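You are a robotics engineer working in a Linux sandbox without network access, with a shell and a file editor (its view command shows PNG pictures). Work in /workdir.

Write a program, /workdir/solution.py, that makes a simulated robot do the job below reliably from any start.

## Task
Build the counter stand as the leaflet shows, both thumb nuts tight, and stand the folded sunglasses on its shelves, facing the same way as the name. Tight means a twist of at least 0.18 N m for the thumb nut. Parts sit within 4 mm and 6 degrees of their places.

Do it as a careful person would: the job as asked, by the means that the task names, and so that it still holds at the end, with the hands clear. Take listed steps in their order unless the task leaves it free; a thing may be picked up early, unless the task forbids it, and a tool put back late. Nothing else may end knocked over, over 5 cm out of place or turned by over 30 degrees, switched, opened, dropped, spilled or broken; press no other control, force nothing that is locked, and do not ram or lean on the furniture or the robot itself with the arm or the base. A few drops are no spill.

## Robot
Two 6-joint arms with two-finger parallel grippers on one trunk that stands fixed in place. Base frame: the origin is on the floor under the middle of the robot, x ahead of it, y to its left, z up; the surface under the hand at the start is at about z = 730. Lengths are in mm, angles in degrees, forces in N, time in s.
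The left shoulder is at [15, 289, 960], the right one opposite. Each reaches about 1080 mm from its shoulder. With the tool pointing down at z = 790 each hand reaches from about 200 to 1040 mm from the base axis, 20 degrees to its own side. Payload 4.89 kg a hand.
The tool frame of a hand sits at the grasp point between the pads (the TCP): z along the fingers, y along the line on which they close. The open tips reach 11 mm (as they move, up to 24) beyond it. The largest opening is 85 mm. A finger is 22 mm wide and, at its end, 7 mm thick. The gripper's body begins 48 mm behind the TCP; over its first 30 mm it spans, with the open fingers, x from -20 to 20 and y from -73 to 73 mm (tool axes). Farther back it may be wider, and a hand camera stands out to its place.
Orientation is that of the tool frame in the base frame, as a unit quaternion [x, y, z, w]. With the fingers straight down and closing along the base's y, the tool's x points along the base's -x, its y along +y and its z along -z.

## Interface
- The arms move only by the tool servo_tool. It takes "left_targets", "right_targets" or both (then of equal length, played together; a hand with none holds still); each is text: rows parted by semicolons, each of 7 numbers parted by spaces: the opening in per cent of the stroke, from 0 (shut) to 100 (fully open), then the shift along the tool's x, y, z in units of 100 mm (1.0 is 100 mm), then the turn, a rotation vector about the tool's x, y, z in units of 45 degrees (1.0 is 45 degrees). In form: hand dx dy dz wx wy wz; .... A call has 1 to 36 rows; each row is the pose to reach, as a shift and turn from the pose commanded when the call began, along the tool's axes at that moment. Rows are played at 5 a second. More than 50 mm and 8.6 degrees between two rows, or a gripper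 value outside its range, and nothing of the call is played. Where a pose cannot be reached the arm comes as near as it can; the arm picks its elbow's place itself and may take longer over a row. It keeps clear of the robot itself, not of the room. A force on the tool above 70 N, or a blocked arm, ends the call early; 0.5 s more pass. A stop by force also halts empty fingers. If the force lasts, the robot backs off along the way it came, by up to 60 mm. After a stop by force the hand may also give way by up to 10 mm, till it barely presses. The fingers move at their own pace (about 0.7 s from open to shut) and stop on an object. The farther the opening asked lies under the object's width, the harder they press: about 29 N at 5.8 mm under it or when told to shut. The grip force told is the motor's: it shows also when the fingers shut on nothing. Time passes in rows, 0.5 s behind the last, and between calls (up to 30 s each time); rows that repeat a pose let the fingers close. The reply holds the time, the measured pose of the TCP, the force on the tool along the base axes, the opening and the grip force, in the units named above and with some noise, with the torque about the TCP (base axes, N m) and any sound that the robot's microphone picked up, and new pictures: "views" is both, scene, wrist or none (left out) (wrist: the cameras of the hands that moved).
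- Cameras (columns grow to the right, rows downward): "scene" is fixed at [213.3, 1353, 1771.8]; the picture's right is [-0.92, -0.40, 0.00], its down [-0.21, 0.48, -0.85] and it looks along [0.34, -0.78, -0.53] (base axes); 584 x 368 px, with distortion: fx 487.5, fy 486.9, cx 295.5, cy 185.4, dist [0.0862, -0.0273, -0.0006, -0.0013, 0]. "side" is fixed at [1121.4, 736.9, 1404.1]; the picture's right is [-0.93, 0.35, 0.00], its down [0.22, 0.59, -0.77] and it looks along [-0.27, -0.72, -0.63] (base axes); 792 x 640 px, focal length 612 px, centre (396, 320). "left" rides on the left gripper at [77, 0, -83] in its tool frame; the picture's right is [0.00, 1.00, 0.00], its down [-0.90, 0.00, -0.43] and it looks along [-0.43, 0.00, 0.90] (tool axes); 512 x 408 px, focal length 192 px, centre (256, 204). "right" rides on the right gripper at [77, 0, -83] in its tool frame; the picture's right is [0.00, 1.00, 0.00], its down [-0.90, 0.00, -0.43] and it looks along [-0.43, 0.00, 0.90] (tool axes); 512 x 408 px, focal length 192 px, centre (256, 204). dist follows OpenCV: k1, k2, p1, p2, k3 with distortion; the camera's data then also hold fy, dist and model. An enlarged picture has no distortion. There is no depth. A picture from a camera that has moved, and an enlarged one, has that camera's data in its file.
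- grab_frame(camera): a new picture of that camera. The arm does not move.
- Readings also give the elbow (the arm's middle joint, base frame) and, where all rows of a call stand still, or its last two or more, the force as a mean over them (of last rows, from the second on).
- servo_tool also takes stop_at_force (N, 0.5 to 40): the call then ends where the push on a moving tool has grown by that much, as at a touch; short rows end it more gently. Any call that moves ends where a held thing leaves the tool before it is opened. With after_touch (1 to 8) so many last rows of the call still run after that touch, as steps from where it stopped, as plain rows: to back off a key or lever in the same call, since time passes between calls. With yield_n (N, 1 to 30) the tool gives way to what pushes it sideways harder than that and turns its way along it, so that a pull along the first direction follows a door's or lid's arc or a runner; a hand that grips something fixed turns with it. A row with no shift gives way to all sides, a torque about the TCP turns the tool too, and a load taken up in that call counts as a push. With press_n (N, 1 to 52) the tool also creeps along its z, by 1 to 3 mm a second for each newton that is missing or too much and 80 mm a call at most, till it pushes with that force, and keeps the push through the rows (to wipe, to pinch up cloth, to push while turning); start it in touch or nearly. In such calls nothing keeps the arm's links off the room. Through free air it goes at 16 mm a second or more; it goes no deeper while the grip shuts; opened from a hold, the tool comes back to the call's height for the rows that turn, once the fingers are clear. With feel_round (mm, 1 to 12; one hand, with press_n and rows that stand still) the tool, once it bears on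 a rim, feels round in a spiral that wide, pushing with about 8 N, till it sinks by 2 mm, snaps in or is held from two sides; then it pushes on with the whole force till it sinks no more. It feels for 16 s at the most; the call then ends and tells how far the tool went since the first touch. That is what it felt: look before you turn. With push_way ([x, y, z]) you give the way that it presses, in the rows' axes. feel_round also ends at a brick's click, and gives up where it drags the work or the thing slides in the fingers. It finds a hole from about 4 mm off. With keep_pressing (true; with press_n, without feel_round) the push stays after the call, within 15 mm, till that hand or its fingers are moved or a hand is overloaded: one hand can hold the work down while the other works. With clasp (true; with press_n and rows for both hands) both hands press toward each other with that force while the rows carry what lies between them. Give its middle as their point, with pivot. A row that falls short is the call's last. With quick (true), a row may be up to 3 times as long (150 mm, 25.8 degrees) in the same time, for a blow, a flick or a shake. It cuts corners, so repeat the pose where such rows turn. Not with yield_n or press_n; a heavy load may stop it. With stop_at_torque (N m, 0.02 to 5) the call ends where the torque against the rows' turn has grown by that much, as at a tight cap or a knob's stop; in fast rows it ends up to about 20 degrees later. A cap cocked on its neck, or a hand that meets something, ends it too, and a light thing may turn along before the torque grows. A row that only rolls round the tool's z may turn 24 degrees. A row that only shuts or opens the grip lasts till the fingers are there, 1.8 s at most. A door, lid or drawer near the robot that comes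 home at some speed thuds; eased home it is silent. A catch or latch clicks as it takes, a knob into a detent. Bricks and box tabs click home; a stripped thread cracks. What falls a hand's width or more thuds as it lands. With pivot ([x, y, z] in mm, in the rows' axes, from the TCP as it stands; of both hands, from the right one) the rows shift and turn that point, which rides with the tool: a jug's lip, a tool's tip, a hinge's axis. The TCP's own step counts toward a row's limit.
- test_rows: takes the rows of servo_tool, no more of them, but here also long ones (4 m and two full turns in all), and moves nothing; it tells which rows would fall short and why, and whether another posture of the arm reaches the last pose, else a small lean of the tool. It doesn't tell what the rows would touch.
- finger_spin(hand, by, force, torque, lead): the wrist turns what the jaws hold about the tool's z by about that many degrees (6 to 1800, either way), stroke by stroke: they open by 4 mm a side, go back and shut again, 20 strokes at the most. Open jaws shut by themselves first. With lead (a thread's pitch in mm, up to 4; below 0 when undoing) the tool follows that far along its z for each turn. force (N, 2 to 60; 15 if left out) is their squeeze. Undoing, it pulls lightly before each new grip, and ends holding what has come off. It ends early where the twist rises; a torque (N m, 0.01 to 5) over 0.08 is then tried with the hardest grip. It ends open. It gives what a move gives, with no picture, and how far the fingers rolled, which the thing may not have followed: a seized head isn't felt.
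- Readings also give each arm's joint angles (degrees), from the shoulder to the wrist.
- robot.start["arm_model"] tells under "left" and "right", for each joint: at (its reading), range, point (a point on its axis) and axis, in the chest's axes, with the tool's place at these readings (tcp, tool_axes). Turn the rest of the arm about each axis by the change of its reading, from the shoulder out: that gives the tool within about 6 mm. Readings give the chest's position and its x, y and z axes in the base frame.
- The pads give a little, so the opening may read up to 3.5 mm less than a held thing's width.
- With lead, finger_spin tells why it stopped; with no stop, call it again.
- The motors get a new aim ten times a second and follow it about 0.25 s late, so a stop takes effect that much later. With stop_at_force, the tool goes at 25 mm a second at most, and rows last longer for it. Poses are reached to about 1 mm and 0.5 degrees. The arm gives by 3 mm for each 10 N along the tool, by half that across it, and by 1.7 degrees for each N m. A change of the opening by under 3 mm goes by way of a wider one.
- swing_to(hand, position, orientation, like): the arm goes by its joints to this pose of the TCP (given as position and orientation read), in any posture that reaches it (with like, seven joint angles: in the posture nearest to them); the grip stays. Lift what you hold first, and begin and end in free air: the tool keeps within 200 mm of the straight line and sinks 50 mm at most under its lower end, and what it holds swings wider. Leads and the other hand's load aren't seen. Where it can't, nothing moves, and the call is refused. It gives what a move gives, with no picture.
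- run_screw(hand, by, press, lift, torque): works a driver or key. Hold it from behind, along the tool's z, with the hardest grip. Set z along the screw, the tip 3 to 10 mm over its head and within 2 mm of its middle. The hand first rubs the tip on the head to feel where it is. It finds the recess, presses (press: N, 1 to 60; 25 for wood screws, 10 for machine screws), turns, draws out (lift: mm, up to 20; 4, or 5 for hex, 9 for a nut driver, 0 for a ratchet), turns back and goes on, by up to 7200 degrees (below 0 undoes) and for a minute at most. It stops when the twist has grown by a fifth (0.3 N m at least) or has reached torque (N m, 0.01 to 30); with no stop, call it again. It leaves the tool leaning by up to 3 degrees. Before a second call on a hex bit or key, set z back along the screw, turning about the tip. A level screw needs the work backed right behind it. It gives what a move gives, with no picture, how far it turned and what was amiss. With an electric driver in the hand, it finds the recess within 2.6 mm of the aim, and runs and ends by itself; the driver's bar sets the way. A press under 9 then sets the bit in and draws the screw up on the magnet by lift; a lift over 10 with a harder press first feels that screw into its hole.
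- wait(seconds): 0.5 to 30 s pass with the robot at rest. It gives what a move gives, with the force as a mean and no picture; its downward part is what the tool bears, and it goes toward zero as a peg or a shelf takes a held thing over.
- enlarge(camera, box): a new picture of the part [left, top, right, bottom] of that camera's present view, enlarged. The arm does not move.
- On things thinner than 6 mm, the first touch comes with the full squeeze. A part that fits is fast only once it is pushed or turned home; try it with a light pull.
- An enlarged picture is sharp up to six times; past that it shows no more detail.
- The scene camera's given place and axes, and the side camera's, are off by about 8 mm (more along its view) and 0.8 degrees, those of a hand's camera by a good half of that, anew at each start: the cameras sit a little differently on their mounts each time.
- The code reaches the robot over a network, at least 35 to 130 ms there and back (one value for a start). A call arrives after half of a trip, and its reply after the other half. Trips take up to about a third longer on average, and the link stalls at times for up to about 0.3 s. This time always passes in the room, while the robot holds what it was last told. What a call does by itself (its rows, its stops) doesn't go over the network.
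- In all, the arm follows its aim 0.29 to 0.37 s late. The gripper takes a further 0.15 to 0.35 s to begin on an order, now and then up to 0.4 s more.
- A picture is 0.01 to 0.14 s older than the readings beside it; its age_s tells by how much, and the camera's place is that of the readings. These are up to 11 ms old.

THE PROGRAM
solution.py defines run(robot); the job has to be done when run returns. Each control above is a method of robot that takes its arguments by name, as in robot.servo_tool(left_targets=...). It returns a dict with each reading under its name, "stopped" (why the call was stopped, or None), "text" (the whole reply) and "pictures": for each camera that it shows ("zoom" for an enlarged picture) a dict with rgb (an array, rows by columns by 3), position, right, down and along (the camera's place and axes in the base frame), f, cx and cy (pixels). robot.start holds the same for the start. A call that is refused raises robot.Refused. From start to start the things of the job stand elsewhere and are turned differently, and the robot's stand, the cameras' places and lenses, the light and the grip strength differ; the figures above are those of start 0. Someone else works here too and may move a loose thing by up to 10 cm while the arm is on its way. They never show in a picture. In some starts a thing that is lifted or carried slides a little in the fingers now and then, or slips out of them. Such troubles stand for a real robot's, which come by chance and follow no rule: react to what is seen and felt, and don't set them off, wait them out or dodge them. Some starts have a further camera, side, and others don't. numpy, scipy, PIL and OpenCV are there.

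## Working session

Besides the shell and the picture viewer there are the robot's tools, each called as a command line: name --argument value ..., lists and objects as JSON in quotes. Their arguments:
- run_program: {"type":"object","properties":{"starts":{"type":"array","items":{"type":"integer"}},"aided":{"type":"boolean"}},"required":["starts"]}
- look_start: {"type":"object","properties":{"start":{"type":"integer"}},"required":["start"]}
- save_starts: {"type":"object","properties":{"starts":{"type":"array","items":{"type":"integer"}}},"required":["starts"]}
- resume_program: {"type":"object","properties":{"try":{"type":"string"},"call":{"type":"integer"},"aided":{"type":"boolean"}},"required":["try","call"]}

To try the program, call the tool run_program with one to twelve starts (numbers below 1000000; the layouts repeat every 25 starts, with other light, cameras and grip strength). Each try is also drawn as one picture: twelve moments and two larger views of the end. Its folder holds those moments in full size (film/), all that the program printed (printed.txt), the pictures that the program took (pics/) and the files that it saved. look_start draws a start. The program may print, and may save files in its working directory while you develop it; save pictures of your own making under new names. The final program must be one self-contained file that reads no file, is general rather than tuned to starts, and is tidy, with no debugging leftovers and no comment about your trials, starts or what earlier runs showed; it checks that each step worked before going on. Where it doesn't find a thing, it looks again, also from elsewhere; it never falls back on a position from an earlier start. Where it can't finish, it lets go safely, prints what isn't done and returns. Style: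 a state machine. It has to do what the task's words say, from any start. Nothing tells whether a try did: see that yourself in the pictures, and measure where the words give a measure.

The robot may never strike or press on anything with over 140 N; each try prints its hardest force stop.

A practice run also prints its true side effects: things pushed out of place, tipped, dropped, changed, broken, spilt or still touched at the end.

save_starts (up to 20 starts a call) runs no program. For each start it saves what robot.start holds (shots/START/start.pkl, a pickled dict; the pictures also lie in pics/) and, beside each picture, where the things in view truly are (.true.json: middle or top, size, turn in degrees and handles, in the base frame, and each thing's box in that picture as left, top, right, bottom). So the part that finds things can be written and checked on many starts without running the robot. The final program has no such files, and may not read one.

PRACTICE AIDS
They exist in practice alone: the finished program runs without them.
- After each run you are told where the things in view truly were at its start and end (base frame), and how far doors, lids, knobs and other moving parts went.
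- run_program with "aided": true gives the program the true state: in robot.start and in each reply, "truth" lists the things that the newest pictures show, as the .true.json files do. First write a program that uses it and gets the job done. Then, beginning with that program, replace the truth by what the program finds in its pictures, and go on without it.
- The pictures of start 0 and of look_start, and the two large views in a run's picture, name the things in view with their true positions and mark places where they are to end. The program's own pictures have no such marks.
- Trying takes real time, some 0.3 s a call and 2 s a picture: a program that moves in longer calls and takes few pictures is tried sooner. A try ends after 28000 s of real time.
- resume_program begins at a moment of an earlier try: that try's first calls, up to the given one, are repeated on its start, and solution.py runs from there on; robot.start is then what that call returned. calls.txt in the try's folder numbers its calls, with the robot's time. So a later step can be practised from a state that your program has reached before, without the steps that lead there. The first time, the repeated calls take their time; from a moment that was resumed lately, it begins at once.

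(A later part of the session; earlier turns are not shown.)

```bash
cd /workdir && cat src/c_parts.py
```

```text
# ---------------------------------------------------------------------------- the parts
# Each part's frame has its origin at the bottom, z up and the front towards -y.

PICK_SLACK, RELEASE_SLACK = 18.0, 10.0
LYING_LEANS = [side * lean for side in (-1, 1) for lean in range(45, 136, 15)]


@dataclass(eq=False)
class Grip:
    """A way to hold a part: the tool frame in the part's frame."""
    tool: np.ndarray
    width: float
    cost: float = 0.0
    spot: tuple = (0, 0, 0)
    slack: float = PICK_SLACK
    skew: np.ndarray = field(default_factory=frame)

    def opening(self, releasing=False):
        return min(self.width + (min(self.slack, RELEASE_SLACK) if releasing else self.slack), STROKE)

    def leaned(self, angle):
        """The grip turned about the line on which it closes."""
        return replace(self, tool=frame(self.spot, self.tool[:3, 1] * angle) @ frame(np.negative(self.spot)) @ self.tool)

    def taken(self):
        """The grip as the hand comes to it, before the closing fingers turn the part square."""
        return replace(self, tool=self.skew @ self.tool)


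def grips_across(axis, width, spots, bites, cost=0.0, leans=range(-180, 180, 15)):
    """Grips that close along `axis` on the spots (place, cost), with the tips `bites` past them."""
    way = Y if axis[2] else -Z
    start = frame_of_axes((0, 0, 0), np.cross(axis, way), axis, way)
    turns = (start @ about(Y, list(leans))[:, None] @ about(Z, [0, 180])).reshape(-1, 4, 4)
    return [Grip(tool, width, cost + extra + 0.04 * (max(bites) - bite), spot)
            for spot, extra in spots for bite in bites
            for tool in frame(spot) @ turns @ along(Z, bite - finger_reach(width))]


def tools_of(grips):
    return np.array([grip.tool for grip in grips]).reshape(-1, 4, 4)


def prism(radius, span, sides=12):
    """Boxes whose union is a regular prism about z, with its corners at the radius."""
    slab = box(radius * np.cos(np.pi / sides), radius * np.sin(np.pi / sides), span)
    return list(about(Z, np.arange(sides // 2) * 360 / sides) @ slab)


def inside(points, boxes):
    if not len(boxes):
        return np.zeros(len(points), bool)
    return (np.abs(carry(inv(boxes), points)) < 1).all(-1).any(0)


def steps_along(half, spacing):
    """Evenly spread points on the line from -half to half."""
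    count = int(np.ceil(2 * length(half) / spacing))
    return np.outer((np.arange(count) + 0.5) / count * 2 - 1, half)


def box_edges(solids, hollows=(), spacing=3.0):
    """The outer edges of the solids less the hollows: rows of a point and the normals on its two sides."""
    rows = []
    for shape, axis in itertools.product([*solids, *hollows], range(3)):
        way, first, second = np.roll(shape[:3, :3].T, -axis, 0)
        signs = np.array(list(itertools.product((-1, 1), repeat=2)))
        for corner in signs @ [first, second]:
            points = shape[:3, 3] + corner + steps_along(way, spacing)
            probes = [points + 0.2 * side for side in signs @ unit(np.array([first, second]))]
            filled = np.array([inside(probe, solids) & ~inside(probe, hollows) for probe in probes])
            normals = -signs[filled.argmax(0), :, None] * unit(np.array([first, second]))
            rows.append(np.concatenate([points[:, None], normals], 1)[filled.sum(0) == 1])
    return np.concatenate(rows)


def rim_edges(middle, first, second, facing, outer=1, count=32, power=2.0):
    """The edge of an oval with the given half axes, on a face with the normal `facing`. A higher power squares it."""
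    angles = np.linspace(0, 2 * np.pi, count, endpoint=False)
    axes, rays = np.array([first, second]), np.column_stack([np.cos(angles), np.sin(angles)])
    points = rays / np.linalg.norm(rays, power, axis=1, keepdims=True)
    normals = unit(np.sign(points) * np.abs(points) ** (power - 1) / length(axes) @ unit(axes))
    return np.stack([middle + points @ axes, outer * normals, np.tile(facing, (count, 1))], 1)


def limb_edges(radius, heights):
    """The lines on a cylinder about z that can form its outline."""
    turns = about(Z, np.arange(0, 360, 15))[:, :3, :3]
    normals = about(Z, [-7.5, 7.5])[:, :3, 0]
    return np.concatenate([np.array([(radius, 0, z), *normals]) @ np.swapaxes(turns, 1, 2) for z in heights])


def box_faces(solids, spacing):
    """The surface of the solids: rows of a point and its normal, as long as the area that it stands for."""
    rows = []
    for shape, axis, sign in itertools.product(solids, range(3), (-1, 1)):
        out, first, second = np.roll(shape[:3, :3].T, -axis, 0)
        grid = (steps_along(first, spacing)[:, None] + steps_along(second, spacing)).reshape(-1, 3)
        points = shape[:3, 3] + sign * out + grid
        normal = sign * unit(out) * length(first) * length(second) / len(grid)
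        rows += [(point, normal) for point in points[~inside(points + 0.2 * unit(normal), solids)]]
    return np.array(rows)


class Shape:
    """What is known of one kind of thing: its solids, its looks and the ways to hold it."""

    def __init__(self, solids, colour, edges=None, faces=None, hull=None, grips=(), symmetry=1, rests=None):
        self.solids = np.array(solids)
        self.colour = colour
        self.hull = self.solids if hull is None else np.array(hull)
        self.corners = carry(self.hull, CUBE).reshape(-1, 3)
        self.middle = (self.corners.min(0) + self.corners.max(0)) / 2
        self.radius = length(self.corners - self.middle).max()
        self.edges = box_edges(solids) if edges is None else edges
        self.faces = box_faces(solids, self.radius / 10) if faces is None else faces
        self.tall = np.ptp(self.corners[:, 2]) > 60
        self.turns = about(Z, np.arange(symmetry) * 360 / symmetry)
        self.grips = self.admitted(grips)
        self.rests = rests or self.stable_rests()

    def admitted(self, grips):
        """The grips at which nothing but the pads meets the part."""
        if not grips:
            return []
        opened = np.array([gripper_boxes(grip.opening()) for grip in grips])
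        shut = np.array([gripper_boxes(grip.width)[2:] for grip in grips])
        boxes = np.concatenate([opened, along(Z, -20) @ opened, shut], 1)
        tools = tools_of([grip.taken() for grip in grips])
        return list(itertools.compress(grips, clearance(tools[:, None] @ boxes, self.hull, 2) > 0.5))

    def stable_rests(self):
        """The ways in which the part may come to lie on a level surface, upright first."""
        volumes = np.abs(np.linalg.det(self.solids))
        centre = volumes @ place_of(self.solids) / volumes.sum()
        planes = ConvexHull(carry(self.solids, CUBE).reshape(-1, 3)).equations
        heights = -planes @ (*centre, 1)
        rests = [frame()]
        for height, (*down, offset) in sorted(zip(heights, planes.tolist())):
            stable = height < 40 and (planes @ (*(centre + height * np.array(down)), 1)).max() < 1e-3
            if stable and all(((rest @ self.turns)[:, 2, :3] @ down).min() > -0.85 for rest in rests):
                turn = Rotation.align_vectors([-Z], [down])[0].as_rotvec(degrees=True)
                rests.append(frame(-offset * Z, turn))
        return rests


def post(height):
    spots = [((0, 0, height - 14), 0), ((0, 0, height - 30), 0.15)] + [((0, 0, 60), 0.5)] * (height > 100)
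    tenon = [((0, 0, height + 10), 0)]
    grips = [grip for axis in (X, Y) for grip in
             grips_across(axis, 18, spots, [10]) + grips_across(axis, 10.6, tenon, [6], 1.0)
             + grips_across(axis, 18, [((0, 0, z), 0) for z in (height - 14, 52, 20)], [-3, 1, 5], 1.0, LYING_LEANS)]
    body = [box(7, 7, (0, 3)), box(9, 9, (3, height)), box(5.5, 5.5, (height, height + 16.3)),
            box(3.8, 3.8, (height + 16.3, height + 19))]
    edges = np.concatenate([box_edges(body, spacing=2.5), limb_edges(2.85, height + np.arange(21, 30, 1.5))])
    hull = [box(9, 9, (0, height)), box(5.3, 5.3, (height, height + 18)), box(2.8, 2.8, (height + 17, height + 31))]
    return Shape(body, "maple", edges, hull=hull, grips=grips, symmetry=4)


def stud():
    """The end of a post, in the frame of the nut that is tight on it."""
    edges = np.concatenate([limb_edges(2.85, np.arange(1, 9.5, 0.4)), rim_edges(11 * Z, 2.1 * X, 2.1 * Y, Z, count=16)])
    return Shape(prism(2.6, (0, 9)) + prism(1.9, (9, 11)), None, edges)


def upright():
    spots = [((0, 0, 162), 0), ((0, 0, 140), 0.2), ((0, 0, 105), 0.6)]
    body = [box(7, 7, (0, 3)), box(9, 9, (3, 175)), box(7, 7, (175, 178))]
    grips = [grip for axis, cost in ((Y, 0), (X, 0.1)) for grip in
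             grips_across(axis, 18, spots, [10], cost) + grips_across(axis, 18, [((0, 0, z), 0) for z in (140, 90)], [-3, 1, 5], 1.0, LYING_LEANS)]
    return Shape(body, "black", box_edges(body, [box((2.5, 9), 2.6, (28, 175))]), hull=[box(9, 9, (0, 178))], grips=grips)


def shelf():
    lips = [box(79, span, (6, 12)) for span in ((-54, -50.5), (-21.5, -18))]
    solids = [box(12, 12, (0, 20)), box(13.3, (-18, 12), (0, 6)), box(79, (-54, -18), (0, 6)), *lips]
    grips = (grips_across(X, 24, [((0, 0, 14), 0)], [2, 6])
             + grips_across(Y, 66, [((0, -21, 8), 0)], [-1, 2, 5], 0.3)
             + grips_across(Y, 36, [((x, -36, 8), 0) for x in (-60, -36, 36, 60)], [-1, 2, 5], 3.0))
    return Shape(solids, "black", box_edges(solids, [box(6.2, 6.2, (0, 20))], 2.5), grips=grips)


def nut():
    grips = (grips_across(Y, 27.3, [((0, 0, 10), 0)], [5], 3.0, range(90, 271, 15))
             + grips_across(Y, 16.6, [((0, 0, 2), 0)], [2.2], 3.0, [180]) + grips_across(Y, 27.3, [((0, 0, 15), 0)], [6], 2.0, [0]))
    for lean in range(-60, 61, 10):
        bite = (11 - 11 * np.sin(np.radians(abs(lean)))) / np.cos(np.radians(lean))
        grips += grips_across(Y, 27.3, [((0, 0, 15), 0)], [bite], abs(lean) / 40, [lean])
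    rims = [(16, 13.7, Z, 1), (4.5, 13.7, -Z, 1), (0, 8.3, -Z, 1), (16, 3.2, Z, -1), (0, 3.2, -Z, -1)]
    edges = [rim_edges(z * Z, radius * X, radius * Y, facing, outer) for z, radius, facing, outer in rims]
    return Shape(prism(13.5, (4.5, 16)) + prism(8, (0, 4.5)), "brass", np.concatenate(edges + [limb_edges(13.7, range(6, 16))]),
                 hull=[box(13.6, 13.6, (5, 16)), box(9, 9, (0, 5))], grips=grips, symmetry=14)


def mirror():
    """Unless the mirror lies flat, its faces look like the table, and only its rim has a colour of its own."""
    spots = [((0, 0, 116), 0)] + [((x, 0, 116), 0.3) for x in (-22, 22)] + [
        ((x, 0, z), 0.8) for x in (-44, 44) for z in (116, 70)]
    rim = [((x, 0, 124), 0.6) for x in (-32, 32)]
    grips = grips_across(Y, 4, spots, [10]) + grips_across(Y, 4, rim, [7], leans=range(-70, 71, 5))
    panel = [box(58.5, 2, (0, 130))]
    faces = box_faces(panel, 3)
    return Shape(panel, "glass", faces=faces[faces[:, 1, 1] == 0], grips=grips, symmetry=2,
                 rests=[frame(), frame(58.5 * Z, 90 * Y)])


def board():
    spots = [((x, 0, 19), abs(x) / 50) for x in (-62, -30, 0, 30, 62)]
    fallen = grips_across(Z, 32, [((x, 0, 16), 0) for x in (-64, -30, 30, 64)], [0, 8], 2.0)
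    return Shape([box(80, 14, (0, 32))], "maple", grips=grips_across(Y, 28, spots, [2, 10]) + fallen)


def sunglasses(colour, height, squareness):
    temple = np.array([bar((0, 32.5), (92, 32), 1.5, 3.5), bar((92, 32), (125, 3), 1.5, 3)])
    frame_parts = along(Z, height / 2 - 21.5) @ np.array([
        *frame((70, 11, 0), 87.7 * Z) @ temple, *frame((-70, 6, 0), -87.5 * Z) @ temple, box(7, 3, (24.5, 33.5)),
        box((65, 71.5), 3, (26.5, 37)), box((-71.5, -65), 3, (26.5, 37)), box((67, 70), (3, 9.5), (29, 36))])
    rims = [rim_edges((x, y, height / 2), (30.5 - inset) * X, (height / 2 - inset) * Z, np.sign(y) * Y, outer, 32, squareness)
            for x in (-36, 36) for y in (-2.5, 2.5) for inset, outer in ((0, 1), (5, -1))]
    edges = np.concatenate(rims + [box_edges(frame_parts, spacing=5)])
    faces = np.concatenate([np.stack([edges[:, 0] - 1.5 * edges[:, 3 - side], edges[:, side]], 1) for side in (1, 2)])
    lenses = [frame((x, 0, height / 2)) @ box(wide, 1, high) for x in (-36, 36) for wide, high in ((24, 7), (15, 14))]
    grips = [grip for x, depth in ((-54, 12), (-24, 19), (0, 18.3), (36, 17), (54, 16))
             for grip in grips_across(Y, depth, [((x, depth / 2 - 3, 32), abs(x) / 100)], [10])]
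    grips += [replace(grip, slack=8, cost=grip.cost + 0.8) for grip in grips]
    grips += grips_across(Z, height, [((x, 0, height / 2), 0) for x in (-36, 36)], [1.5, 8], 2.0)
    return Shape([*frame_parts, *lenses], colour, edges, faces, grips=grips,
                 hull=[box(71.5, (-3, 16), (27, 43)), box(66, (-3, 16), (0, 27))])


def socket_block(size, places, colour):
    """A slab with square holes; the colour "pit" is that of the holes."""
    slab = [box(size[0] / 2, size[1] / 2, (0, size[2]))]
    holes = [frame((x, y, size[2])) @ box(9.2, 9.2, (-1, 0)) for x, y in places]
    edges = np.concatenate([box_edges(slab, spacing=6), box_edges(slab, holes, 1.6)[len(box_edges(slab, spacing=1.6)):]])
    return Shape(slab, colour, edges, box_faces(holes, 5) if colour == "pit" else None)


def pads():
    """The light plates of the open fingers, in the tool frame, with the edges that face the camera."""
    tip = finger_reach(STROKE)
    plates = list(about(Z, [0, 180]) @ box(11, STROKE / 2 + np.array([1.7, 6.8]), (tip - 36.9, tip - 2.8)))
    edges = box_edges(plates, spacing=1.0)
    return Shape(plates, None, edges[edges[:, 0, 0] > 10.9])


def easel():
    sheet = [about(X, -30) @ box(210, (0, 3), (0, 308))]
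    stand = [bar((156, 262), (280, 0), 210, 2), box(209, (64, 230), (0, 100))]
    return Shape(sheet + stand, "paper", box_edges(sheet, spacing=12), box_faces(sheet, 22))


FOOT_HOLES = np.array([(-88, -6), (88, -6), (-62, 48), (62, 48)], float)
FOOT_HEIGHT = 36.0
FOOT = socket_block((340, 140, FOOT_HEIGHT), FOOT_HOLES, "pit")
BLOCK = socket_block((160, 204, 26), [(-45, -71.5), (45, -71.5), (-45, 3.5), (45, 3.5)], "slate")
BLOCK_PLACES = [("short post", frame((-45, -71.5, 6))), ("long post", frame((45, -71.5, 6))), ("mirror", frame((0, 81, 6))),
                ("upright", frame((-45, 3.5, 6))), ("upright", frame((45, 3.5, 6), 180 * Z))]
SHORT_POST, LONG_POST, STUD, UPRIGHT, SHELF, NUT = post(70), post(125), stud(), upright(), shelf(), nut()
MIRROR, BOARD, EASEL, PADS = mirror(), board(), easel(), pads()
FLAT_MIRROR = Shape(MIRROR.solids, "glass", rests=[frame(2 * Z, 90 * X)])
SHAPES = {"easel": EASEL, "foot": FOOT, "block": BLOCK, "short post": SHORT_POST, "long post": LONG_POST,
          "upright": UPRIGHT, "mirror": MIRROR, "orange glasses": sunglasses("orange", 44, 3.6), "nut": NUT, "board": BOARD,
          "shelf": SHELF, "white glasses": sunglasses("white", 42, 2.25)}


@dataclass
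class Mark:
    """Columns of points on a face, whose brightness differs from that `aside` of them by more than `contrast`."""
    points: np.ndarray
    aside: np.ndarray
    inward: np.ndarray
    contrast: float


def flips(height, turns):
    """The ways to turn a part that leave its outline as it is."""
    return (frame(height / 2 * Z) @ about(X, [0, 180])[:, None] @ about(Z, turns) @ frame(-height / 2 * Z)).reshape(-1, 4, 4)


def lies_flat(pose):
    """Whether the mirror faces upward."""
    return abs(pose[2, 1]) > 0.6


def upper_face(pose):
    """The level frame in the middle of a lying mirror's upper face, with x toward its top edge."""
    x = unit(pose[:3, 2] * (1, 1, 0))
    return frame_of_axes(carry(pose, MIRROR.middle[None])[0] + 2 * Z, x, np.cross(Z, x), Z)


MIRROR_LYING = frame_of_axes((-65, 0, -2), Y, Z, X)
PRESSES = [Grip(about(Y, 180) @ frame(-finger_reach(45) * Z, roll * Z), 45, slack=0) for roll in (0, 180)]
FLIPS = {"board": flips(32, [0, 180]), "mirror": flips(130, [0]), "upright": flips(178, [0, 90, 180, 270])}
MARKS = {"board": [Mark(np.array([[(x, -14, z) for x in range(-52, 49)] for z in range(10, 23)]), 4 * X, Y, 0.018)]
         + [Mark(np.array([[(side * x, y, 0) for x in range(60, 65)] for y in range(-5, 6)]), 14 * side * X, Z, 0.1)
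            for side in (-1, 1)],
         "upright": [Mark(np.array([[(9, 0, z + row) for z in span] for row in range(4)]), 5.7 * side * Y, -X, 0.12)
                     for span in (range(40, 136, 4), range(154, 170, 2)) for side in (-1, 1)]}


@dataclass(eq=False)
class Thing:
    """A thing on the table, or on its `carrier`, from which it comes free when lifted by `rise`.

    It is `unsure` while its marks have yet to tell which way round it is.
    """
    name: str
    pose: np.ndarray
    carrier: "Thing" = None
    rise: float = 15.0
    unsure: bool = False

    @property
    def shape(self):
        return SHAPES[self.name]

    @property
    def corners(self):
        return carry(self.pose, self.shape.corners)

    @property
    def hull(self):
        return self.pose @ self.shape.hull

    def move_to(self, place):
        self.pose, self.carrier, self.rise = place.pose, place.carrier, place.rise


@dataclass(eq=False)
class Step:
    """One part going to its seat (in the foot's frame), which it enters `entry` higher up.

    `supports` are the numbers of the steps whose parts it goes on, if not on the foot.
    """
    name: str
    seat: np.ndarray
    entry: float
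    supports: tuple = ()


STEPS = [Step("short post", frame((-88, -6, 8)), 28), Step("long post", frame((88, -6, 8)), 28),
         Step("shelf", frame((-88, -6, 78)), 31, (0,)), Step("shelf", frame((88, -6, 133)), 31, (1,)),
         Step("nut", frame((-88, -6, 98)), 11, (2,)), Step("nut", frame((88, -6, 153)), 11, (3,)),
         Step("upright", frame((-62, 48, 8)), 28), Step("upright", frame((62, 48, 8), 180 * Z), 28),
         Step("mirror", frame((0, 48, 36)), 150, (6, 7)), Step("board", frame((0, 48, 174)), 12, (6, 7)),
         Step("orange glasses", frame((-88, -48.5, 84)), 6, (2,)),
         Step("white glasses", frame((88, -48.5, 139)), 6, (3,))]
```

```bash
cd /workdir && cat src/d_vision.py
```

```text
# ---------------------------------------------------------------------------- vision

FRAME_SIZE = np.array([512, 408])
FOCAL = 191.8
EDGE_WAYS = 8
FOUND = 0.2
MOUNT_DOUBT = np.array([4, 4, 8, 0.5, 0.5, 0.5])
CONTRASTS = {"brass": ("black", "slate"), "orange": ("black", "slate"), "maple": ("black", "slate"),
             "black": ("maple",), "white": ("black", "maple"), "glass": ("slate",)}


def ramp(values, zero, one):
    return np.clip((values - zero) / (one - zero), 0, 1)


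def all_of(*shares):
    return np.minimum.reduce(shares)


def shifted(shifts):
    """Frames from rows of three shifts and three turns."""
    return frame(shifts[..., :3], shifts[..., 3:])


def sample(image, pixels):
    """The image's values between its pixels."""
    rows = pixels.reshape(-1, pixels.shape[-2], 2).astype(np.float32)
    values = cv2.remap(image, rows, None, cv2.INTER_LINEAR, borderMode=cv2.BORDER_REPLICATE)
    return values.reshape(pixels.shape[:-1] + image.shape[2:])


def tangents_of(edges):
    return unit(np.cross(edges[:, 1], edges[:, 2]))


def showing(edges, eyes):
    """How plainly edges show from the eyes (in their own frame): 1 on the outline, less on a crease."""
    first, second = (eyes @ edges[:, side].T > (edges[:, 0] * edges[:, side]).sum(-1) for side in (1, 2))
    return (first ^ second) + np.float32(0.5) * (first & second & ((edges[:, 1] * edges[:, 2]).sum(-1) < 0.7))


class Picture:
    """A picture from a hand camera, with the boxes of the robot that may hide things in it."""

    def __init__(self, data, arm, screens):
        self.rgb, self.arm, self.tool, self.screens = data["rgb"], arm, arm.tool, screens
        self.focal, self.centre = data["f"], np.array([data["cx"], data["cy"]]) - 0.5
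        self.size = np.array(self.rgb.shape[1::-1])

    @property
    def smooth(self):
        return cv2.GaussianBlur(self.rgb.astype(np.float32), (0, 0), 0.8) + 6

    @property
    def tone(self):
        return np.log(self.smooth)

    @property
    def camera(self):
        return self.camera_with(self.arm.errors)

    def camera_with(self, errors):
        return self.tool @ CAMERA_MOUNT @ shifted(errors)

    def pixels(self, local):
        """Where points in the camera's frame show."""
        return self.focal * local[..., :2] / np.maximum(local[..., 2:], 1) + self.centre

    def project(self, points):
        return self.pixels(carry(inv(self.camera), points))

    def within(self, pixels, margin=3):
        return ((pixels > margin) & (pixels < self.size - 1 - margin)).all(-1)

    def rays(self, pixels):
        local = np.concatenate([(pixels - self.centre) / self.focal, np.ones_like(pixels[..., :1])], -1)
        return local @ self.camera[:3, :3].T

    def depths(self, boxes):
        """The depth of the nearest box at each pixel."""
        grid = np.stack(np.meshgrid(*(np.arange(1.5, size, 4) for size in self.size)), -1)
        depths = np.full(grid.shape[:2], 1e4, np.float32)
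        for shape, corners in zip(boxes, carry(inv(self.camera) @ boxes, CUBE)):
            if corners[:, 2].max() > 0:
                pixels = self.pixels(corners) / 4
                (left, top), (right, bottom) = np.clip([pixels.min(0) - 1, pixels.max(0) + 2], 0, 1e4).astype(int)
                part = np.s_[top:bottom, left:right]
                depths[part] = np.minimum(depths[part], first_hit(self.camera[None, :3, 3], self.rays(grid[part]), shape[None]))
        return cv2.resize(cv2.erode(depths, np.ones((2, 2))), self.size, interpolation=cv2.INTER_NEAREST)

    def tint(self, colour):
        """For each pixel, from 0 to 1, how well it fits a material. Colours count relative to the table's."""
        red, light, blue = np.moveaxis(self.tone - self.arm.table_tone, -1, 0)
        red, blue = red - light, blue - light
        match colour:
            case "table":
                return all_of(ramp(abs(blue), 0.07, 0.045), ramp(abs(red), 0.05, 0.03), ramp(light, -0.7, -0.5))
            case "maple":
                return all_of(ramp(red - blue, 0.08, 0.14), ramp(red, 0.025, 0.05), ramp(blue, -0.33, -0.25), ramp(red, 0.22, 0.15))
            case "slate":
                return all_of(ramp(blue - red, 0.16, 0.23), ramp(light, -1.5, -1.2))
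            case "black":
                glossy = all_of(ramp(blue, 0.02, 0.045), ramp(light, -0.1, -0.3), ramp(blue - red, 0.23, 0.17))
                return np.maximum(all_of(ramp(light, -0.8, -1.2), ramp(blue, -0.1, 0)), glossy)
            case "brass":
                glaring = all_of(ramp(light, 0.2, 0.3), ramp(blue, -0.04, -0.09), ramp(red, 0.04, 0.02))
                return np.maximum(all_of(ramp(blue, -0.17, -0.33), ramp(red + 0.15 * blue, 0.22, 0.14)), glaring)
            case "orange":
                return ramp(red + 0.15 * blue, 0.14, 0.3)
            case "paper":
                paper = all_of(ramp(blue, 0.025, 0.045), ramp(light, -0.7, -0.5), ramp(blue - red, 0.15, 0.11))
                return cv2.morphologyEx(cv2.medianBlur(paper, 5), cv2.MORPH_CLOSE, self.disc(90))
            case "white":
                plain = cv2.morphologyEx(cv2.GaussianBlur(blue, (0, 0), 1.5), cv2.MORPH_OPEN, self.disc(40))
                return all_of(ramp(blue - np.clip(plain, -0.02, 0.03), 0.015, 0.04), ramp(light, -0.95, -0.7))
            case "glass":
                return 1 - np.maximum(self.tint("table"), 0.5 * all_of(self.tint("slate"), ramp(light, -1, -0.8)))
            case "pit":
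                depth = cv2.morphologyEx(light, cv2.MORPH_BLACKHAT, self.disc(40))
                return all_of(ramp(depth, 0.1, 0.3), ramp(blue, 0.06, 0.02), ramp(red, 0.08, 0.05))

    def disc(self, size):
        """A patch that covers about `size` of the table."""
        return np.ones([int(size * self.focal / (self.camera[2, 3] - TABLE_HEIGHT)) | 1] * 2, np.uint8)

    def relief(self):
        """The picture scaled so that its grain has slopes of about 1, and less where it is bright."""
        smooth = self.smooth
        grain = max(np.percentile(np.abs(np.gradient(smooth, axis=1)), 35), 0.12)
        return np.log(smooth + 100) * np.float32(100 / grain)

    def edge_distances(self):
        """For each of the ways an edge can run, each pixel's distance from the nearest such edge, in quarter pixels."""
        dx, dy = (cv2.Sobel(self.relief, cv2.CV_32F, *order) for order in ((1, 0), (0, 1)))
        edges = cv2.Canny(dx.astype(np.int16), dy.astype(np.int16), 36, 72, L2gradient=True) > 0
        ways = np.arctan2(2 * (dx * dy).sum(-1), (dx ** 2 - dy ** 2).sum(-1)) / 2 + np.pi / 2
        near = [edges & (np.cos(2 * (ways - k * np.pi / EDGE_WAYS)) > 0.75) for k in range(EDGE_WAYS)]
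        distances = (cv2.distanceTransform((~mask).astype(np.uint8), cv2.DIST_L2, 3) for mask in near)
        return np.array([np.minimum(4 * np.minimum(plane, 64) + 0.5, 255).astype(np.uint8) for plane in distances])

    def edge_matches(self, edges, pose, reach, boxes):
        """Seeks the plain edges of a thing within `reach`: their points, normals, image places and weights."""
        eye = place_of(self.camera)
        points = carry(pose, edges[:, 0])
        pixels = self.project(points)
        ways = self.project(points + tangents_of(edges) @ pose[:3, :3].T) - pixels
        scales = self.focal / np.maximum((points - eye) @ self.camera[:3, 2], 1)
        weights = showing(edges, place_of(inv(pose) @ self.camera)) * self.within(pixels, 5) * length(ways) / scales
        live = weights > 0.15
        live[live] = ~hidden(eye, points[live], boxes)
        if not live.any():
            return None
        pixels, ways, scales = pixels[live], unit(ways[live]), scales[live]
        normals, span = ways[:, ::-1] * (1, -1), np.maximum(reach * scales, 2.0)
        shares = np.linspace(-1, 1, 25)
        line = pixels[:, None] + np.multiply.outer(span, shares)[..., None] * normals[:, None]
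        low, high = (sum(sample(self.relief, line + (aside * ways + side * normals)[:, None]) for aside in (-1.5, 0, 1.5))
                     for side in (-0.5, 0.5))
        slopes = length(high - low) / 3
        before, middle, after = slopes[:, :-2], slopes[:, 1:-1], slopes[:, 2:]
        merits = ((middle > before) & (middle >= after) & (middle > 4.5)) * np.sqrt(middle) * np.exp(-shares[1:-1] ** 2)
        best = np.arange(len(line)), merits.argmax(1)
        fine = (before - after)[best] / np.minimum(2 * (before + after - 2 * middle)[best], -1e-9)
        offsets = span * (shares[1:-1][best[1]] + np.clip(fine, -0.5, 0.5) * (shares[1] - shares[0]))
        found = (merits[best] > 0) * ramp(middle[best], 3, 25)
        return Matches(self, edges[live, 0], normals / np.hypot(0.25 * scales, 0.45)[:, None],
                       pixels + offsets[:, None] * normals, weights[live], found)


@dataclass
class Matches:
    """Points on a thing's edges and where a picture shows them. The normals scale pixels to likely errors.

    They are `on_hand` if the points are given in the frame of the tool that carries the camera.
    """
    picture: Picture
    points: np.ndarray
    normals: np.ndarray
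    pixels: np.ndarray
    weights: np.ndarray
    found: np.ndarray
    on_hand: bool = False

    def misses(self, poses, errors):
        local = carry(inv(self.picture.camera_with(errors)) @ (self.picture.tool if self.on_hand else poses), self.points)
        return ((self.picture.pixels(local) - self.pixels) * self.normals).sum(-1)


class View:
    """A picture made ready to judge poses of one shape by its colour and its edges."""

    def __init__(self, picture, shape, depths, bare):
        """`depths` are those of the other things; `bare` marks where the background is plain."""
        self.picture, self.shape, self.depths = picture, shape, depths
        gain = 2 * picture.tint(shape.colour) - 1 if shape.colour else 0 * depths
        self.gain = np.where(bare, gain, np.minimum(gain, 0.2))
        self.edge_gain = np.where(bare, 1, 0.6).astype(np.float32)
        self.spill = np.maximum(gain, 0) * bare
        self.likely = self.gain > 0.4
        self.keep(shape.edges, shape.faces, np.zeros((0, 3)))

    def keep(self, edges, faces, halo):
        """Takes samples of the shape's edges and faces, and of the points round it, to judge by."""
        rng = np.random.default_rng(0)
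        self.edges, self.faces, self.halo = (rng.permutation(rows)[:240].astype(np.float32) for rows in (edges, faces, halo))
        self.mean_area = length(self.shape.faces[:, 1]).sum() / 4 * len(self.faces) / len(faces)

    def focus(self, pose):
        """Leaves out what the shape itself hides at about this pose, and adds points just beyond its outline."""
        eye, solids = place_of(inv(pose) @ self.picture.camera), self.shape.solids
        edges, faces = (rows[~hidden(eye, rows[:, 0] + 1.5 * unit(rows[:, 1:].sum(1)), solids)]
                        for rows in (self.shape.edges, self.shape.faces))
        halo = edges[:, 0] + (2 + 2 * length(eye) / self.picture.focal) * unit(edges[:, 1:].sum(1))
        if len(edges) and len(faces):
            self.keep(edges, faces, halo[np.isinf(first_hit(eye[None], halo - eye, grown(solids, 1)))])

    def proposals(self, rest, heights, tilt, count, rng):
        """Shifts that put some point of the shape on a patch of its colour.

        The shape lies as in `rest`, with its middle at one of the heights, and is propped up by about `tilt`.
        """
        pixels = np.argwhere(self.likely)[:, ::-1].astype(float)
        if not len(pixels):
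            return np.zeros((0, 6))
        turns = about(Z, rng.uniform(-180, 180, count)) @ frame(turn=rng.normal(size=(count, 3)) * (tilt, tilt, 0))
        corners = carry(rest, self.shape.corners)
        heights = rng.choice(heights, count) + corners[:, 2].min() - carry(turns, corners)[..., 2].min(1)
        points = carry(turns @ rest, rng.choice(self.faces[:, 0], count)[:, None])[:, 0]
        eye, rays = place_of(self.picture.camera), self.picture.rays(rng.choice(pixels, count))
        places = eye + rays * ((heights + points[:, 2] - eye[2]) / rays[:, 2])[:, None] - points
        return np.column_stack([places, turn_of(turns)])

    def locate(self, relative, points):
        """For each pose and point: the ray's slopes, the depth, the pixel's index and whether it is in sight."""
        picture = self.picture
        x, y, depth = np.moveaxis(relative[:, :3, :3] @ points.T + relative[:, :3, 3:], 1, 0)
        depth = np.maximum(depth, 1)
        slopes, seen, index = (x / depth, y / depth), depth > 20, 0
        for slope, centre, size, stride in zip(slopes, picture.centre, picture.size, (1, picture.size[0])):
            pixel = (slope * float(picture.focal) + float(centre + 0.5)).astype(np.int32)
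            seen &= (pixel > 1) & (pixel < size - 2)
            index = index + pixel * np.int32(stride)
        index *= seen
        return slopes, depth, index, seen & (depth < self.depths.take(index) + 3)

    def agreement(self, poses, tolerance):
        """For each pose: how much speaks for it, and how much of the shape is in sight (about 1 if all)."""
        relative = (inv(self.picture.camera) @ poses).astype(np.float32)
        middles = carry(relative, self.shape.middle[None])[:, 0]
        margin = -0.7 * self.shape.radius * self.picture.focal / np.maximum(middles[:, 2:], 20)
        live = self.picture.within(self.picture.pixels(middles), margin)
        scores, relative = np.zeros((2, len(poses))), relative[live]
        eyes = place_of(inv(relative))

        (right, down), depth, index, seen = self.locate(relative, self.edges[:, 0])
        dx, dy, dz = np.moveaxis(relative[:, :3, :3] @ tangents_of(self.edges).T, 1, 0)
        dx, dy = dx - dz * right, dy - dz * down
        bins = (np.arctan2(dy, dx) * (EDGE_WAYS / np.pi) + 2 * EDGE_WAYS + 0.5).astype(np.int32) % EDGE_WAYS
        distances = self.picture.edge_distances.take(bins * self.depths.size + index) / np.float32(4)
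        hits = np.maximum(1 - distances / (float(tolerance * self.picture.focal) / depth + 1.5), -0.3)
        weights = showing(self.edges, eyes) * np.hypot(dx, dy)
        weights *= seen / (weights.sum(1, keepdims=True) + 1e-9)
        scores[:, live] = (weights * hits * self.edge_gain.take(index)).sum(1), weights.sum(1)

        *_, index, seen = self.locate(relative, self.faces[:, 0])
        areas = seen * np.maximum(eyes @ self.faces[:, 1].T - (self.faces[:, 0] * self.faces[:, 1]).sum(-1), 0)
        scale = 1 / (self.mean_area * length(middles[live]))
        scores[:, live] += scale * (areas * self.gain.take(index)).sum(1), scale * areas.sum(1)

        *_, index, seen = self.locate(relative, self.halo)
        scores[0, live] -= (seen * self.spill.take(index)).sum(1) / (len(self.halo) + 1)
        return scores / 2


@dataclass
class Guess:
    """A shape's supposed pose, and how far it may be off along and about the axes of a pivot."""
    shape: Shape
    pose: np.ndarray
< truncated lines 282-334 >
...sh(self, pictures, boxes, shift, reaches=(2.5, 1.5, 1, 1), arms=()):
        """Draws the shape's edges onto those in the pictures."""
        quality = 0.0
        for reach in reaches:
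            matches = list(filter(None, (self.matches(picture, self.poses(shift), reach, boxes) for picture in pictures)))
            if matches:
                shift, misses = self.adjust(matches, shift, reach, arms)
                hits = (np.concatenate([match.found for match in matches]) > 0) & (np.abs(misses) < 2)
                quality = np.average(hits, weights=np.concatenate([match.weights for match in matches]))
        return Fit(self.poses(shift), quality)


@dataclass
class Fit:
    """A measured pose, the share of its edges that were found, how well it agrees and how much of it shows."""
    pose: np.ndarray
    quality: float = 0.0
    agreement: float = 0.0
    sight: float = 0.0

    @property
    def worth(self):
        return self.agreement * min(2 * self.sight, 1)

    @property
    def plausible(self):
        return self.worth > 0.12


class Scene:
    """The table and the things on it, and the ways to find them in pictures."""

    def __init__(self):
        self.table = TABLE_HEIGHT
        self.table_outline, self.table_front = None, 450.0
        self.things = []

    def named(self, name):
        return [thing for thing in self.things if thing.name == name]

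    @property
    def foot(self):
        return self.named("foot")[0]

    def solids(self, *without):
        return np.concatenate([np.zeros((0, 4, 4))] + [t.pose @ t.shape.solids for t in self.things if t not in without])

    def find_table(self, pictures):
        """Learns the table's colour in each camera, and its outline where the leaflet's easel leaves it in sight."""
        grid = np.stack(np.meshgrid(np.arange(400.0, 1500, 5), np.arange(-1100.0, 1100, 5), self.table), -1)[:, :, 0]
        middle = grid[(np.abs(grid - (850, -50, self.table)) < (200, 450, 1)).all(-1)]
        for arm in {picture.arm for picture in pictures}:
            own = [(picture, picture.project(middle)) for picture in pictures if picture.arm is arm]
            tones = np.concatenate([sample(picture.tone, pixels[None])[0, picture.within(pixels)] for picture, pixels in own])
            arm.table_tone = np.median(tones - tones[:, 1:2], 0) + np.median(tones[:, 1])
        self.discover("easel", pictures)
        top = np.zeros(grid.shape[:2], np.uint8)
        for picture in pictures:
            pixels, clear = picture.project(grid), picture.depths(grown(self.solids(), 15)) > 5000
            top |= (sample(picture.tint("table") * clear, pixels) > 0.5) & picture.within(pixels)
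        _, labels, sizes, _ = cv2.connectedComponentsWithStats(cv2.morphologyEx(top, cv2.MORPH_OPEN, np.ones((7, 7))))
        top = (labels > 0) & (sizes[labels, -1] > sizes[1:, -1].max() / 10)
        self.table_outline, self.table_front = cv2.convexHull(grid[top, :2].astype(np.float32)), grid[top, 0].min()

    def inland(self, point):
        """How far a point lies within the table's outline."""
        return cv2.pointPolygonTest(self.table_outline, (float(point[0]), float(point[1])), True)

    def table_mask(self, picture):
        """Where a picture shows the table top, or things in front of it."""
        corners = np.insert(self.table_outline[:, 0], 2, self.table, 1)
        local = carry(inv(picture.camera), np.concatenate(np.linspace(corners, np.roll(corners, 1, 0), 20)))
        mask = np.zeros(picture.size[::-1], np.uint8)
        if (local[:, 2] > 15).sum() > 2:
            cv2.fillConvexPoly(mask, cv2.convexHull(picture.pixels(local[local[:, 2] > 15]).astype(np.int32)), 1)
        return cv2.erode(mask, np.ones((9, 9))) > 0

    def views(self, shape, pictures, *without):
        """The pictures made ready for a shape, allowing for all things but those named."""
        unlike = CONTRASTS.get(shape.colour, ()) + ("pit",)
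        plain = [thing for thing in self.things if thing.shape.colour in unlike]
        rest = [thing for thing in self.things if thing not in plain]
        aloft = shape in (EASEL, PADS) or any(picture.arm.load in without for picture in pictures)
        views = []
        for picture in pictures:
            robot = picture.depths(picture.screens)
            clutter, backdrop = (picture.depths(self.solids(*without, *others)) for others in (plain, rest))
            bare = (clutter > 5000) & ((robot > 5000) | ("black" in unlike))
            if not aloft:
                bare &= self.table_mask(picture) | (backdrop < 5000)
            views.append(View(picture, shape, np.minimum.reduce([robot, clutter, backdrop]), bare))
        return views

    def find(self, shape, pictures, *without, fallen=False):
        """The best place for a shape: upright on the table or, if it has fallen, lying or leaning anywhere."""
        if not fallen:
            return self.scan(self.views(shape, pictures, *without), without, frame(), [self.table])
        levels = [self.table] + [base.corners[:, 2].max() for base in self.named("foot") + self.named("block")]
        looks = {look: self.views(look, pictures, *without) for look in [shape] + [FLAT_MIRROR] * (shape is MIRROR)}
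        lying, leaning = (max((self.scan(looks[look], without, rest, levels, tilt)
                               for look in looks for rest in look.rests), key=Fit.worth.fget) for tilt in (0, 20))
        return leaning if leaning.worth > lying.worth + 0.06 else lying

    def scan(self, views, without, rest, levels, tilt=0):
        """The best fit of the views' shape where it lies as in `rest` on one of the levels, propped up by about `tilt`."""
        shape, rng = views[0].shape, np.random.default_rng(2)
        middle = carry(rest, shape.middle[None])[0]
        rest, areas = frame(-middle) @ rest, np.sqrt([view.likely.sum() for view in views])
        counts = 3000 * len(levels) * areas / (areas.sum() + 1e-9)
        shifts = np.concatenate([view.proposals(rest, levels + middle[2], tilt, int(count) + 1, rng)
                                 for view, count in zip(views, counts)])
        free = np.array([1, 1, tilt > 0, tilt > 0, tilt > 0, 1])
        scatter = (3 + shape.radius / 25) * np.repeat([1, 80 / shape.radius], 3)
        anywhere, fits = Guess(shape, rest, frame(), np.full(6, 1e4)), [Fit(frame())]
        while len(shifts) and len(fits) < 3 and fits[-1].worth < 0.4:
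            best = anywhere.search(views, shifts, scatter * free)
            guess = self.resting(shape, anywhere.poses(best), 5)
            fit = self.confirm(replace(guess, doubt=np.repeat(guess.doubt[[0, 5]], 3) * free), views, without)
            fits.append(fit if self.credible(shape, fit, without) else Fit(fit.pose))
            shifts = shifts[length(shifts[:, :3] - best[:3]) > 2 * shape.radius]
        return max(fits, key=Fit.worth.fget)

    def credible(self, shape, fit, without):
        """Whether a shape so placed is borne by something, sinks into nothing and would look as it does."""
        room = clearance(fit.pose @ shape.solids, self.solids(*without), 5)
        borne = room < 4 or carry(fit.pose, shape.corners)[:, 2].min() < self.table + 5
        return borne and room > -4 and {MIRROR: fit.quality > 0.7, FLAT_MIRROR: lies_flat(fit.pose)}.get(shape, True)

    def resting(self, shape, pose, doubt):
        """The guess that a shape lies on the table near a pose."""
        pivot = frame(carry(pose, shape.middle[None])[0])
        return Guess(shape, pose, pivot, np.array([doubt, doubt, 0, 0, 0, min(60 * doubt / shape.radius, 20)]))

    def confirm(self, guess, views, without):
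        views = [copy.copy(view) for view in views if view.agreement(guess.pose[None], 1)[1, 0] > 0]
        if not views:
            return Fit(guess.pose)
        for view in views:
            view.focus(guess.pose)
        pictures, boxes = [view.picture for view in views], self.solids(*without)
        fit = max((guess.polish(pictures, boxes, shift) for shift in (guess.search(views), np.zeros(6))),
                  key=lambda fit: fit.quality)
        score, fit.sight = sum(view.agreement(fit.pose[None], 1)[:, 0] for view in views)
        fit.agreement = score / max(fit.sight, 0.05)
        return fit

    def measure(self, guess, pictures, *without):
        """The pose near a guess that the pictures show."""
        if guess.shape is MIRROR and lies_flat(guess.pose):
            guess = replace(guess, shape=FLAT_MIRROR)
        return self.confirm(guess, self.views(guess.shape, pictures, *without), without)

    def expected(self, thing, doubt):
        """The guess that a thing is still about where it was."""
        if not thing.carrier:
            return self.resting(thing.shape, thing.pose, doubt)
        shifts = (0.3, 1, 1) if thing.shape is MIRROR else [doubt] * 3
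        return Guess(thing.shape, thing.pose, thing.pose @ along(Z, 14), np.array([*shifts, 1.5, 1.5, 2]))

    def riders(self, thing):
        return [other for other in self.things if other.carrier is thing]

    def relocate(self, thing, pictures, fallen=False):
        """Brings the poses of a thing and of its riders up to date. Tells how plainly the pictures show it, if at all."""
        riders = self.riders(thing)
        fit = self.measure(self.expected(thing, 3), pictures, thing)
        if fallen or fit.worth < 0.4 and fit.sight > 0.3 and not thing.carrier:
            elsewhere = self.find(thing.shape, pictures, thing, *riders, fallen=fallen)
            if elsewhere.worth > max(fit.worth + (0.12 if thing.carrier or not fallen else 0), FOUND):
                fit, thing.carrier, thing.rise, thing.unsure = elsewhere, None, Thing.rise, thing.name in MARKS
                if thing.shape is BLOCK:
                    fit.pose = min(fit.pose @ about(Z, [0, 180]), key=lambda pose: apart(pose, thing.pose)[1])
                if thing.shape is MIRROR:
                    fit.pose = min(fit.pose @ FLIPS["mirror"], key=lambda pose: pose[0, 2] - 2 * pose[2, 2])
        if fit.plausible:
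            for rider in riders:
                rider.pose = fit.pose @ inv(thing.pose) @ rider.pose
            thing.pose = fit.pose
        return fit.plausible * fit.worth

    def lacking(self, name):
        wanted = max(1, sum(step.name == name for step in STEPS))
        return wanted - len(self.named(name))

    def discover(self, name, pictures, fallen=False):
        """Adds the things of a name that are still lacking, as far as the pictures show them."""
        for _ in range(self.lacking(name)):
            fit = self.find(SHAPES[name], pictures, fallen=fallen)
            if fit.worth > FOUND:
                self.things.append(Thing(name, fit.pose, unsure=name in MARKS))
                if name == "block":
                    self.unpack(self.things[-1], pictures)

    def spot_foot(self, picture):
        """The foot's pose, if a picture shows its four holes."""
        _, _, sizes, middles = cv2.connectedComponentsWithStats((picture.tint("pit") > 0.5).astype(np.uint8))
        eye, rays = place_of(picture.camera), picture.rays(middles)
        depths = (self.table + FOOT_HEIGHT - eye[2]) / rays[:, 2]
        areas = sizes[:, 4] * (depths / picture.focal) ** 2 / -rays[:, 2]
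        holes = (eye + rays * depths[:, None])[(areas > 120) & (areas < 600) & (sizes[:, 4] > 0.3 * sizes[:, 2:4].max(1) ** 2)]
        for left, right in itertools.permutations(holes - FOOT_HEIGHT * Z, 2):
            x = unit(right - left)
            pose = frame_of_axes((left + right) / 2, x, np.cross(Z, x), Z) @ along(Y, -FOOT_HOLES[0, 1])
            if length(carry(pose, np.insert(FOOT_HOLES, 2, FOOT_HEIGHT, 1))[:, None] - holes).min(1).max() < 8:
                return pose
        return None

    def unpack(self, block, pictures):
        """Adds the parts that stand in the block, which also tell which way round it is."""
        options = []
        for pose in block.pose @ about(Z, [0, 180]):
            parts = [Thing(name, pose @ place, block, 26) for name, place in BLOCK_PLACES]
            fits = [self.measure(self.expected(part, 1.5), pictures) for part in parts]
            options.append((sum(fit.worth for fit in fits), pose, parts, fits))
        _, block.pose, parts, fits = max(options, key=lambda option: option[0])
        self.things += [part for part, fit in zip(parts, fits) if fit.agreement > 0]

    def find_pads(self, picture):
        """Finds a hand's own pads in its picture, as landmarks for the fit of its camera's error."""
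        picture.screens = picture.screens[:0]
        guess = Guess(PADS, picture.tool, picture.tool, np.repeat([6, 0.6], 3))
        fit = self.measure(guess, [picture])
        if fit.quality > 0.7:
            match = guess.matches(picture, fit.pose, 1, picture.screens)
            picture.arm.landmarks = [replace(match, weights=8 * match.weights, on_hand=True)]

    def calibrate(self, pictures):
        """Fits the errors of the arms, and the foot's pose, to pictures of the foot."""
        spotted = {picture: pose for picture in pictures if (pose := self.spot_foot(picture)) is not None}
        if not spotted:
            return False
        poses = np.array(list(spotted.values()))
        pose = poses[length(place_of(poses)[:, None] - place_of(poses)).sum(1).argmin()]
        others = self.named("foot")
        boxes, arms = self.solids(*others), list(dict.fromkeys(picture.arm for picture in pictures))
        guess = Guess(FOOT, pose, pose, np.array([10, 10, 3, 0.05, 0.05, 3]))
        singles = {picture: self.measure(self.resting(FOOT, own, 3), [picture], *others) for picture, own in spotted.items()}
        matches = [guess.matches(picture, fit.pose, 3, boxes) for picture, fit in singles.items()]
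        shift = guess.adjust(list(filter(None, matches)), np.zeros(6), 12, arms)[0]
        fit = guess.polish(pictures, boxes, shift, (6, 4, 3, 2, 1.5, 1, 1), arms)
        self.things = [thing for thing in self.things if thing not in others] + [Thing("foot", fit.pose)]
        return fit.quality > 0.5

    def markings(self, thing, pose, pictures):
        """How far the pictures show the marks of a thing where this pose has them (below zero: they are missing)."""
        signs = []
        for picture, mark in itertools.product(pictures, MARKS[thing.name]):
            points, eye = carry(pose, np.array([mark.points, mark.points + mark.aside])), place_of(picture.camera)
            if unit(points.mean((0, 1, 2)) - eye) @ pose[:3, :3] @ mark.inward > 0.35:
                pixels, screens = picture.project(points), np.concatenate([picture.screens, self.solids(thing)])
                seen = (picture.within(pixels) & ~hidden(eye, points, screens)).all((0, 1))
                if seen.mean() > 0.4:
                    on, beside = sample(picture.tone, pixels)[..., 1].mean(1)
                    signs.append(np.median(np.abs(on - beside)[seen]) / mark.contrast)
        return np.clip(np.array(signs) - 1, -1, 1).sum()
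```

```bash
cd /workdir && sed -n 278,338p src/d_vision.py
```

```text
class Guess:
    """A shape's supposed pose, and how far it may be off along and about the axes of a pivot."""
    shape: Shape
    pose: np.ndarray
    pivot: np.ndarray
    doubt: np.ndarray

    def poses(self, shifts):
        return self.pivot @ shifted(shifts) @ inv(self.pivot) @ self.pose

    def search(self, views, shifts=None, scatter=None):
        """The shift that the views speak for most, by random search from the given or from likely shifts."""
        rng = np.random.default_rng(1)
        doubt = np.asarray(self.doubt, float)
        if shifts is None:
            shifts, scatter = rng.normal(size=(600, 6)) * doubt * np.linspace(0, 1.5, 600)[:, None], doubt * 0.4
        shifts = shifts[:, None]
        for chains, share in ((60, 1), (30, 0.8), (16, 0.6), (10, 0.45), (6, 0.3), (4, 0.2), (2, 0.12), (1, 0.1), (1, 0)):
            flat = shifts.reshape(-1, 6)
            tolerance = 1 + share * min(np.max(scatter), 4)
            poses = self.poses(flat)
            gains, sights = np.hstack([sum(view.agreement(batch, tolerance) for view in views)
                                       for batch in np.array_split(poses, len(poses) // 1000 + 1)])
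            scores = (gains / (sights + 0.4) - 0.004 * ((flat / np.maximum(doubt, 1e-6)) ** 2).sum(1)).reshape(shifts.shape[:2])
            best = shifts[np.arange(len(shifts)), scores.argmax(1)][np.argsort(-scores.max(1))]
            cells = np.round(best / (6 * share * scatter + 1e-3))
            best = best[np.sort(np.unique(cells, axis=0, return_index=True)[1])[:chains]]
            count = 10 + 100 // chains
            shifts = best[:, None] + rng.normal(size=(len(best), count, 6)) * scatter * share * (np.arange(count) > 0)[:, None]
        return best[0]

    def matches(self, picture, pose, reach, boxes):
        screens = np.concatenate([picture.screens, boxes, pose @ self.shape.solids])
        return picture.edge_matches(self.shape.edges, pose, reach, screens)

    def adjust(self, matches, shift, reach, arms=()):
        """Fits the shift to the matches, and with it the errors of `arms`. Also gives the misses."""
        doubt = np.concatenate([self.doubt] + [MOUNT_DOUBT] * len(arms))
        values = np.concatenate([shift] + [arm.errors for arm in arms])
        count = sum(len(match.points) for match in matches)
        matches = matches + [match for arm in arms for match in arm.landmarks]
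        probes = np.vstack([0 * doubt, 0.01 * np.eye(len(doubt))])
        weights = np.concatenate([match.weights * match.found for match in matches])
        for _ in range(4):
            shifts, *errors = np.split(values + probes, 1 + len(arms), 1)
            poses, errors = self.poses(shifts), dict(zip(arms, errors))
            misses = np.hstack([match.misses(poses, errors.get(match.picture.arm, match.picture.arm.errors))
                                for match in matches])
            slopes = (misses[1:] - misses[0]) * 100 * doubt[:, None]
            trust = 0.15 * weights / (1 + (misses[0] / reach) ** 2) ** 1.5
            values -= doubt * np.linalg.solve((slopes * trust) @ slopes.T + np.eye(len(doubt)),
                                              slopes @ (trust * misses[0]) + values / np.maximum(doubt, 1e-9))
        for arm, errors in zip(arms, values[6:].reshape(-1, 6)):
            arm.errors = errors
        return values[:6], misses[0, :count]

    def polish(self, pictures, boxes, shift, reaches=(2.5, 1.5, 1, 1), arms=()):
        """Draws the shape's edges onto those in the pictures."""
        quality = 0.0
        for reach in reaches:
            matches = list(filter(None, (self.matches(picture, self.poses(shift), reach, boxes) for picture in pictures)))
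```

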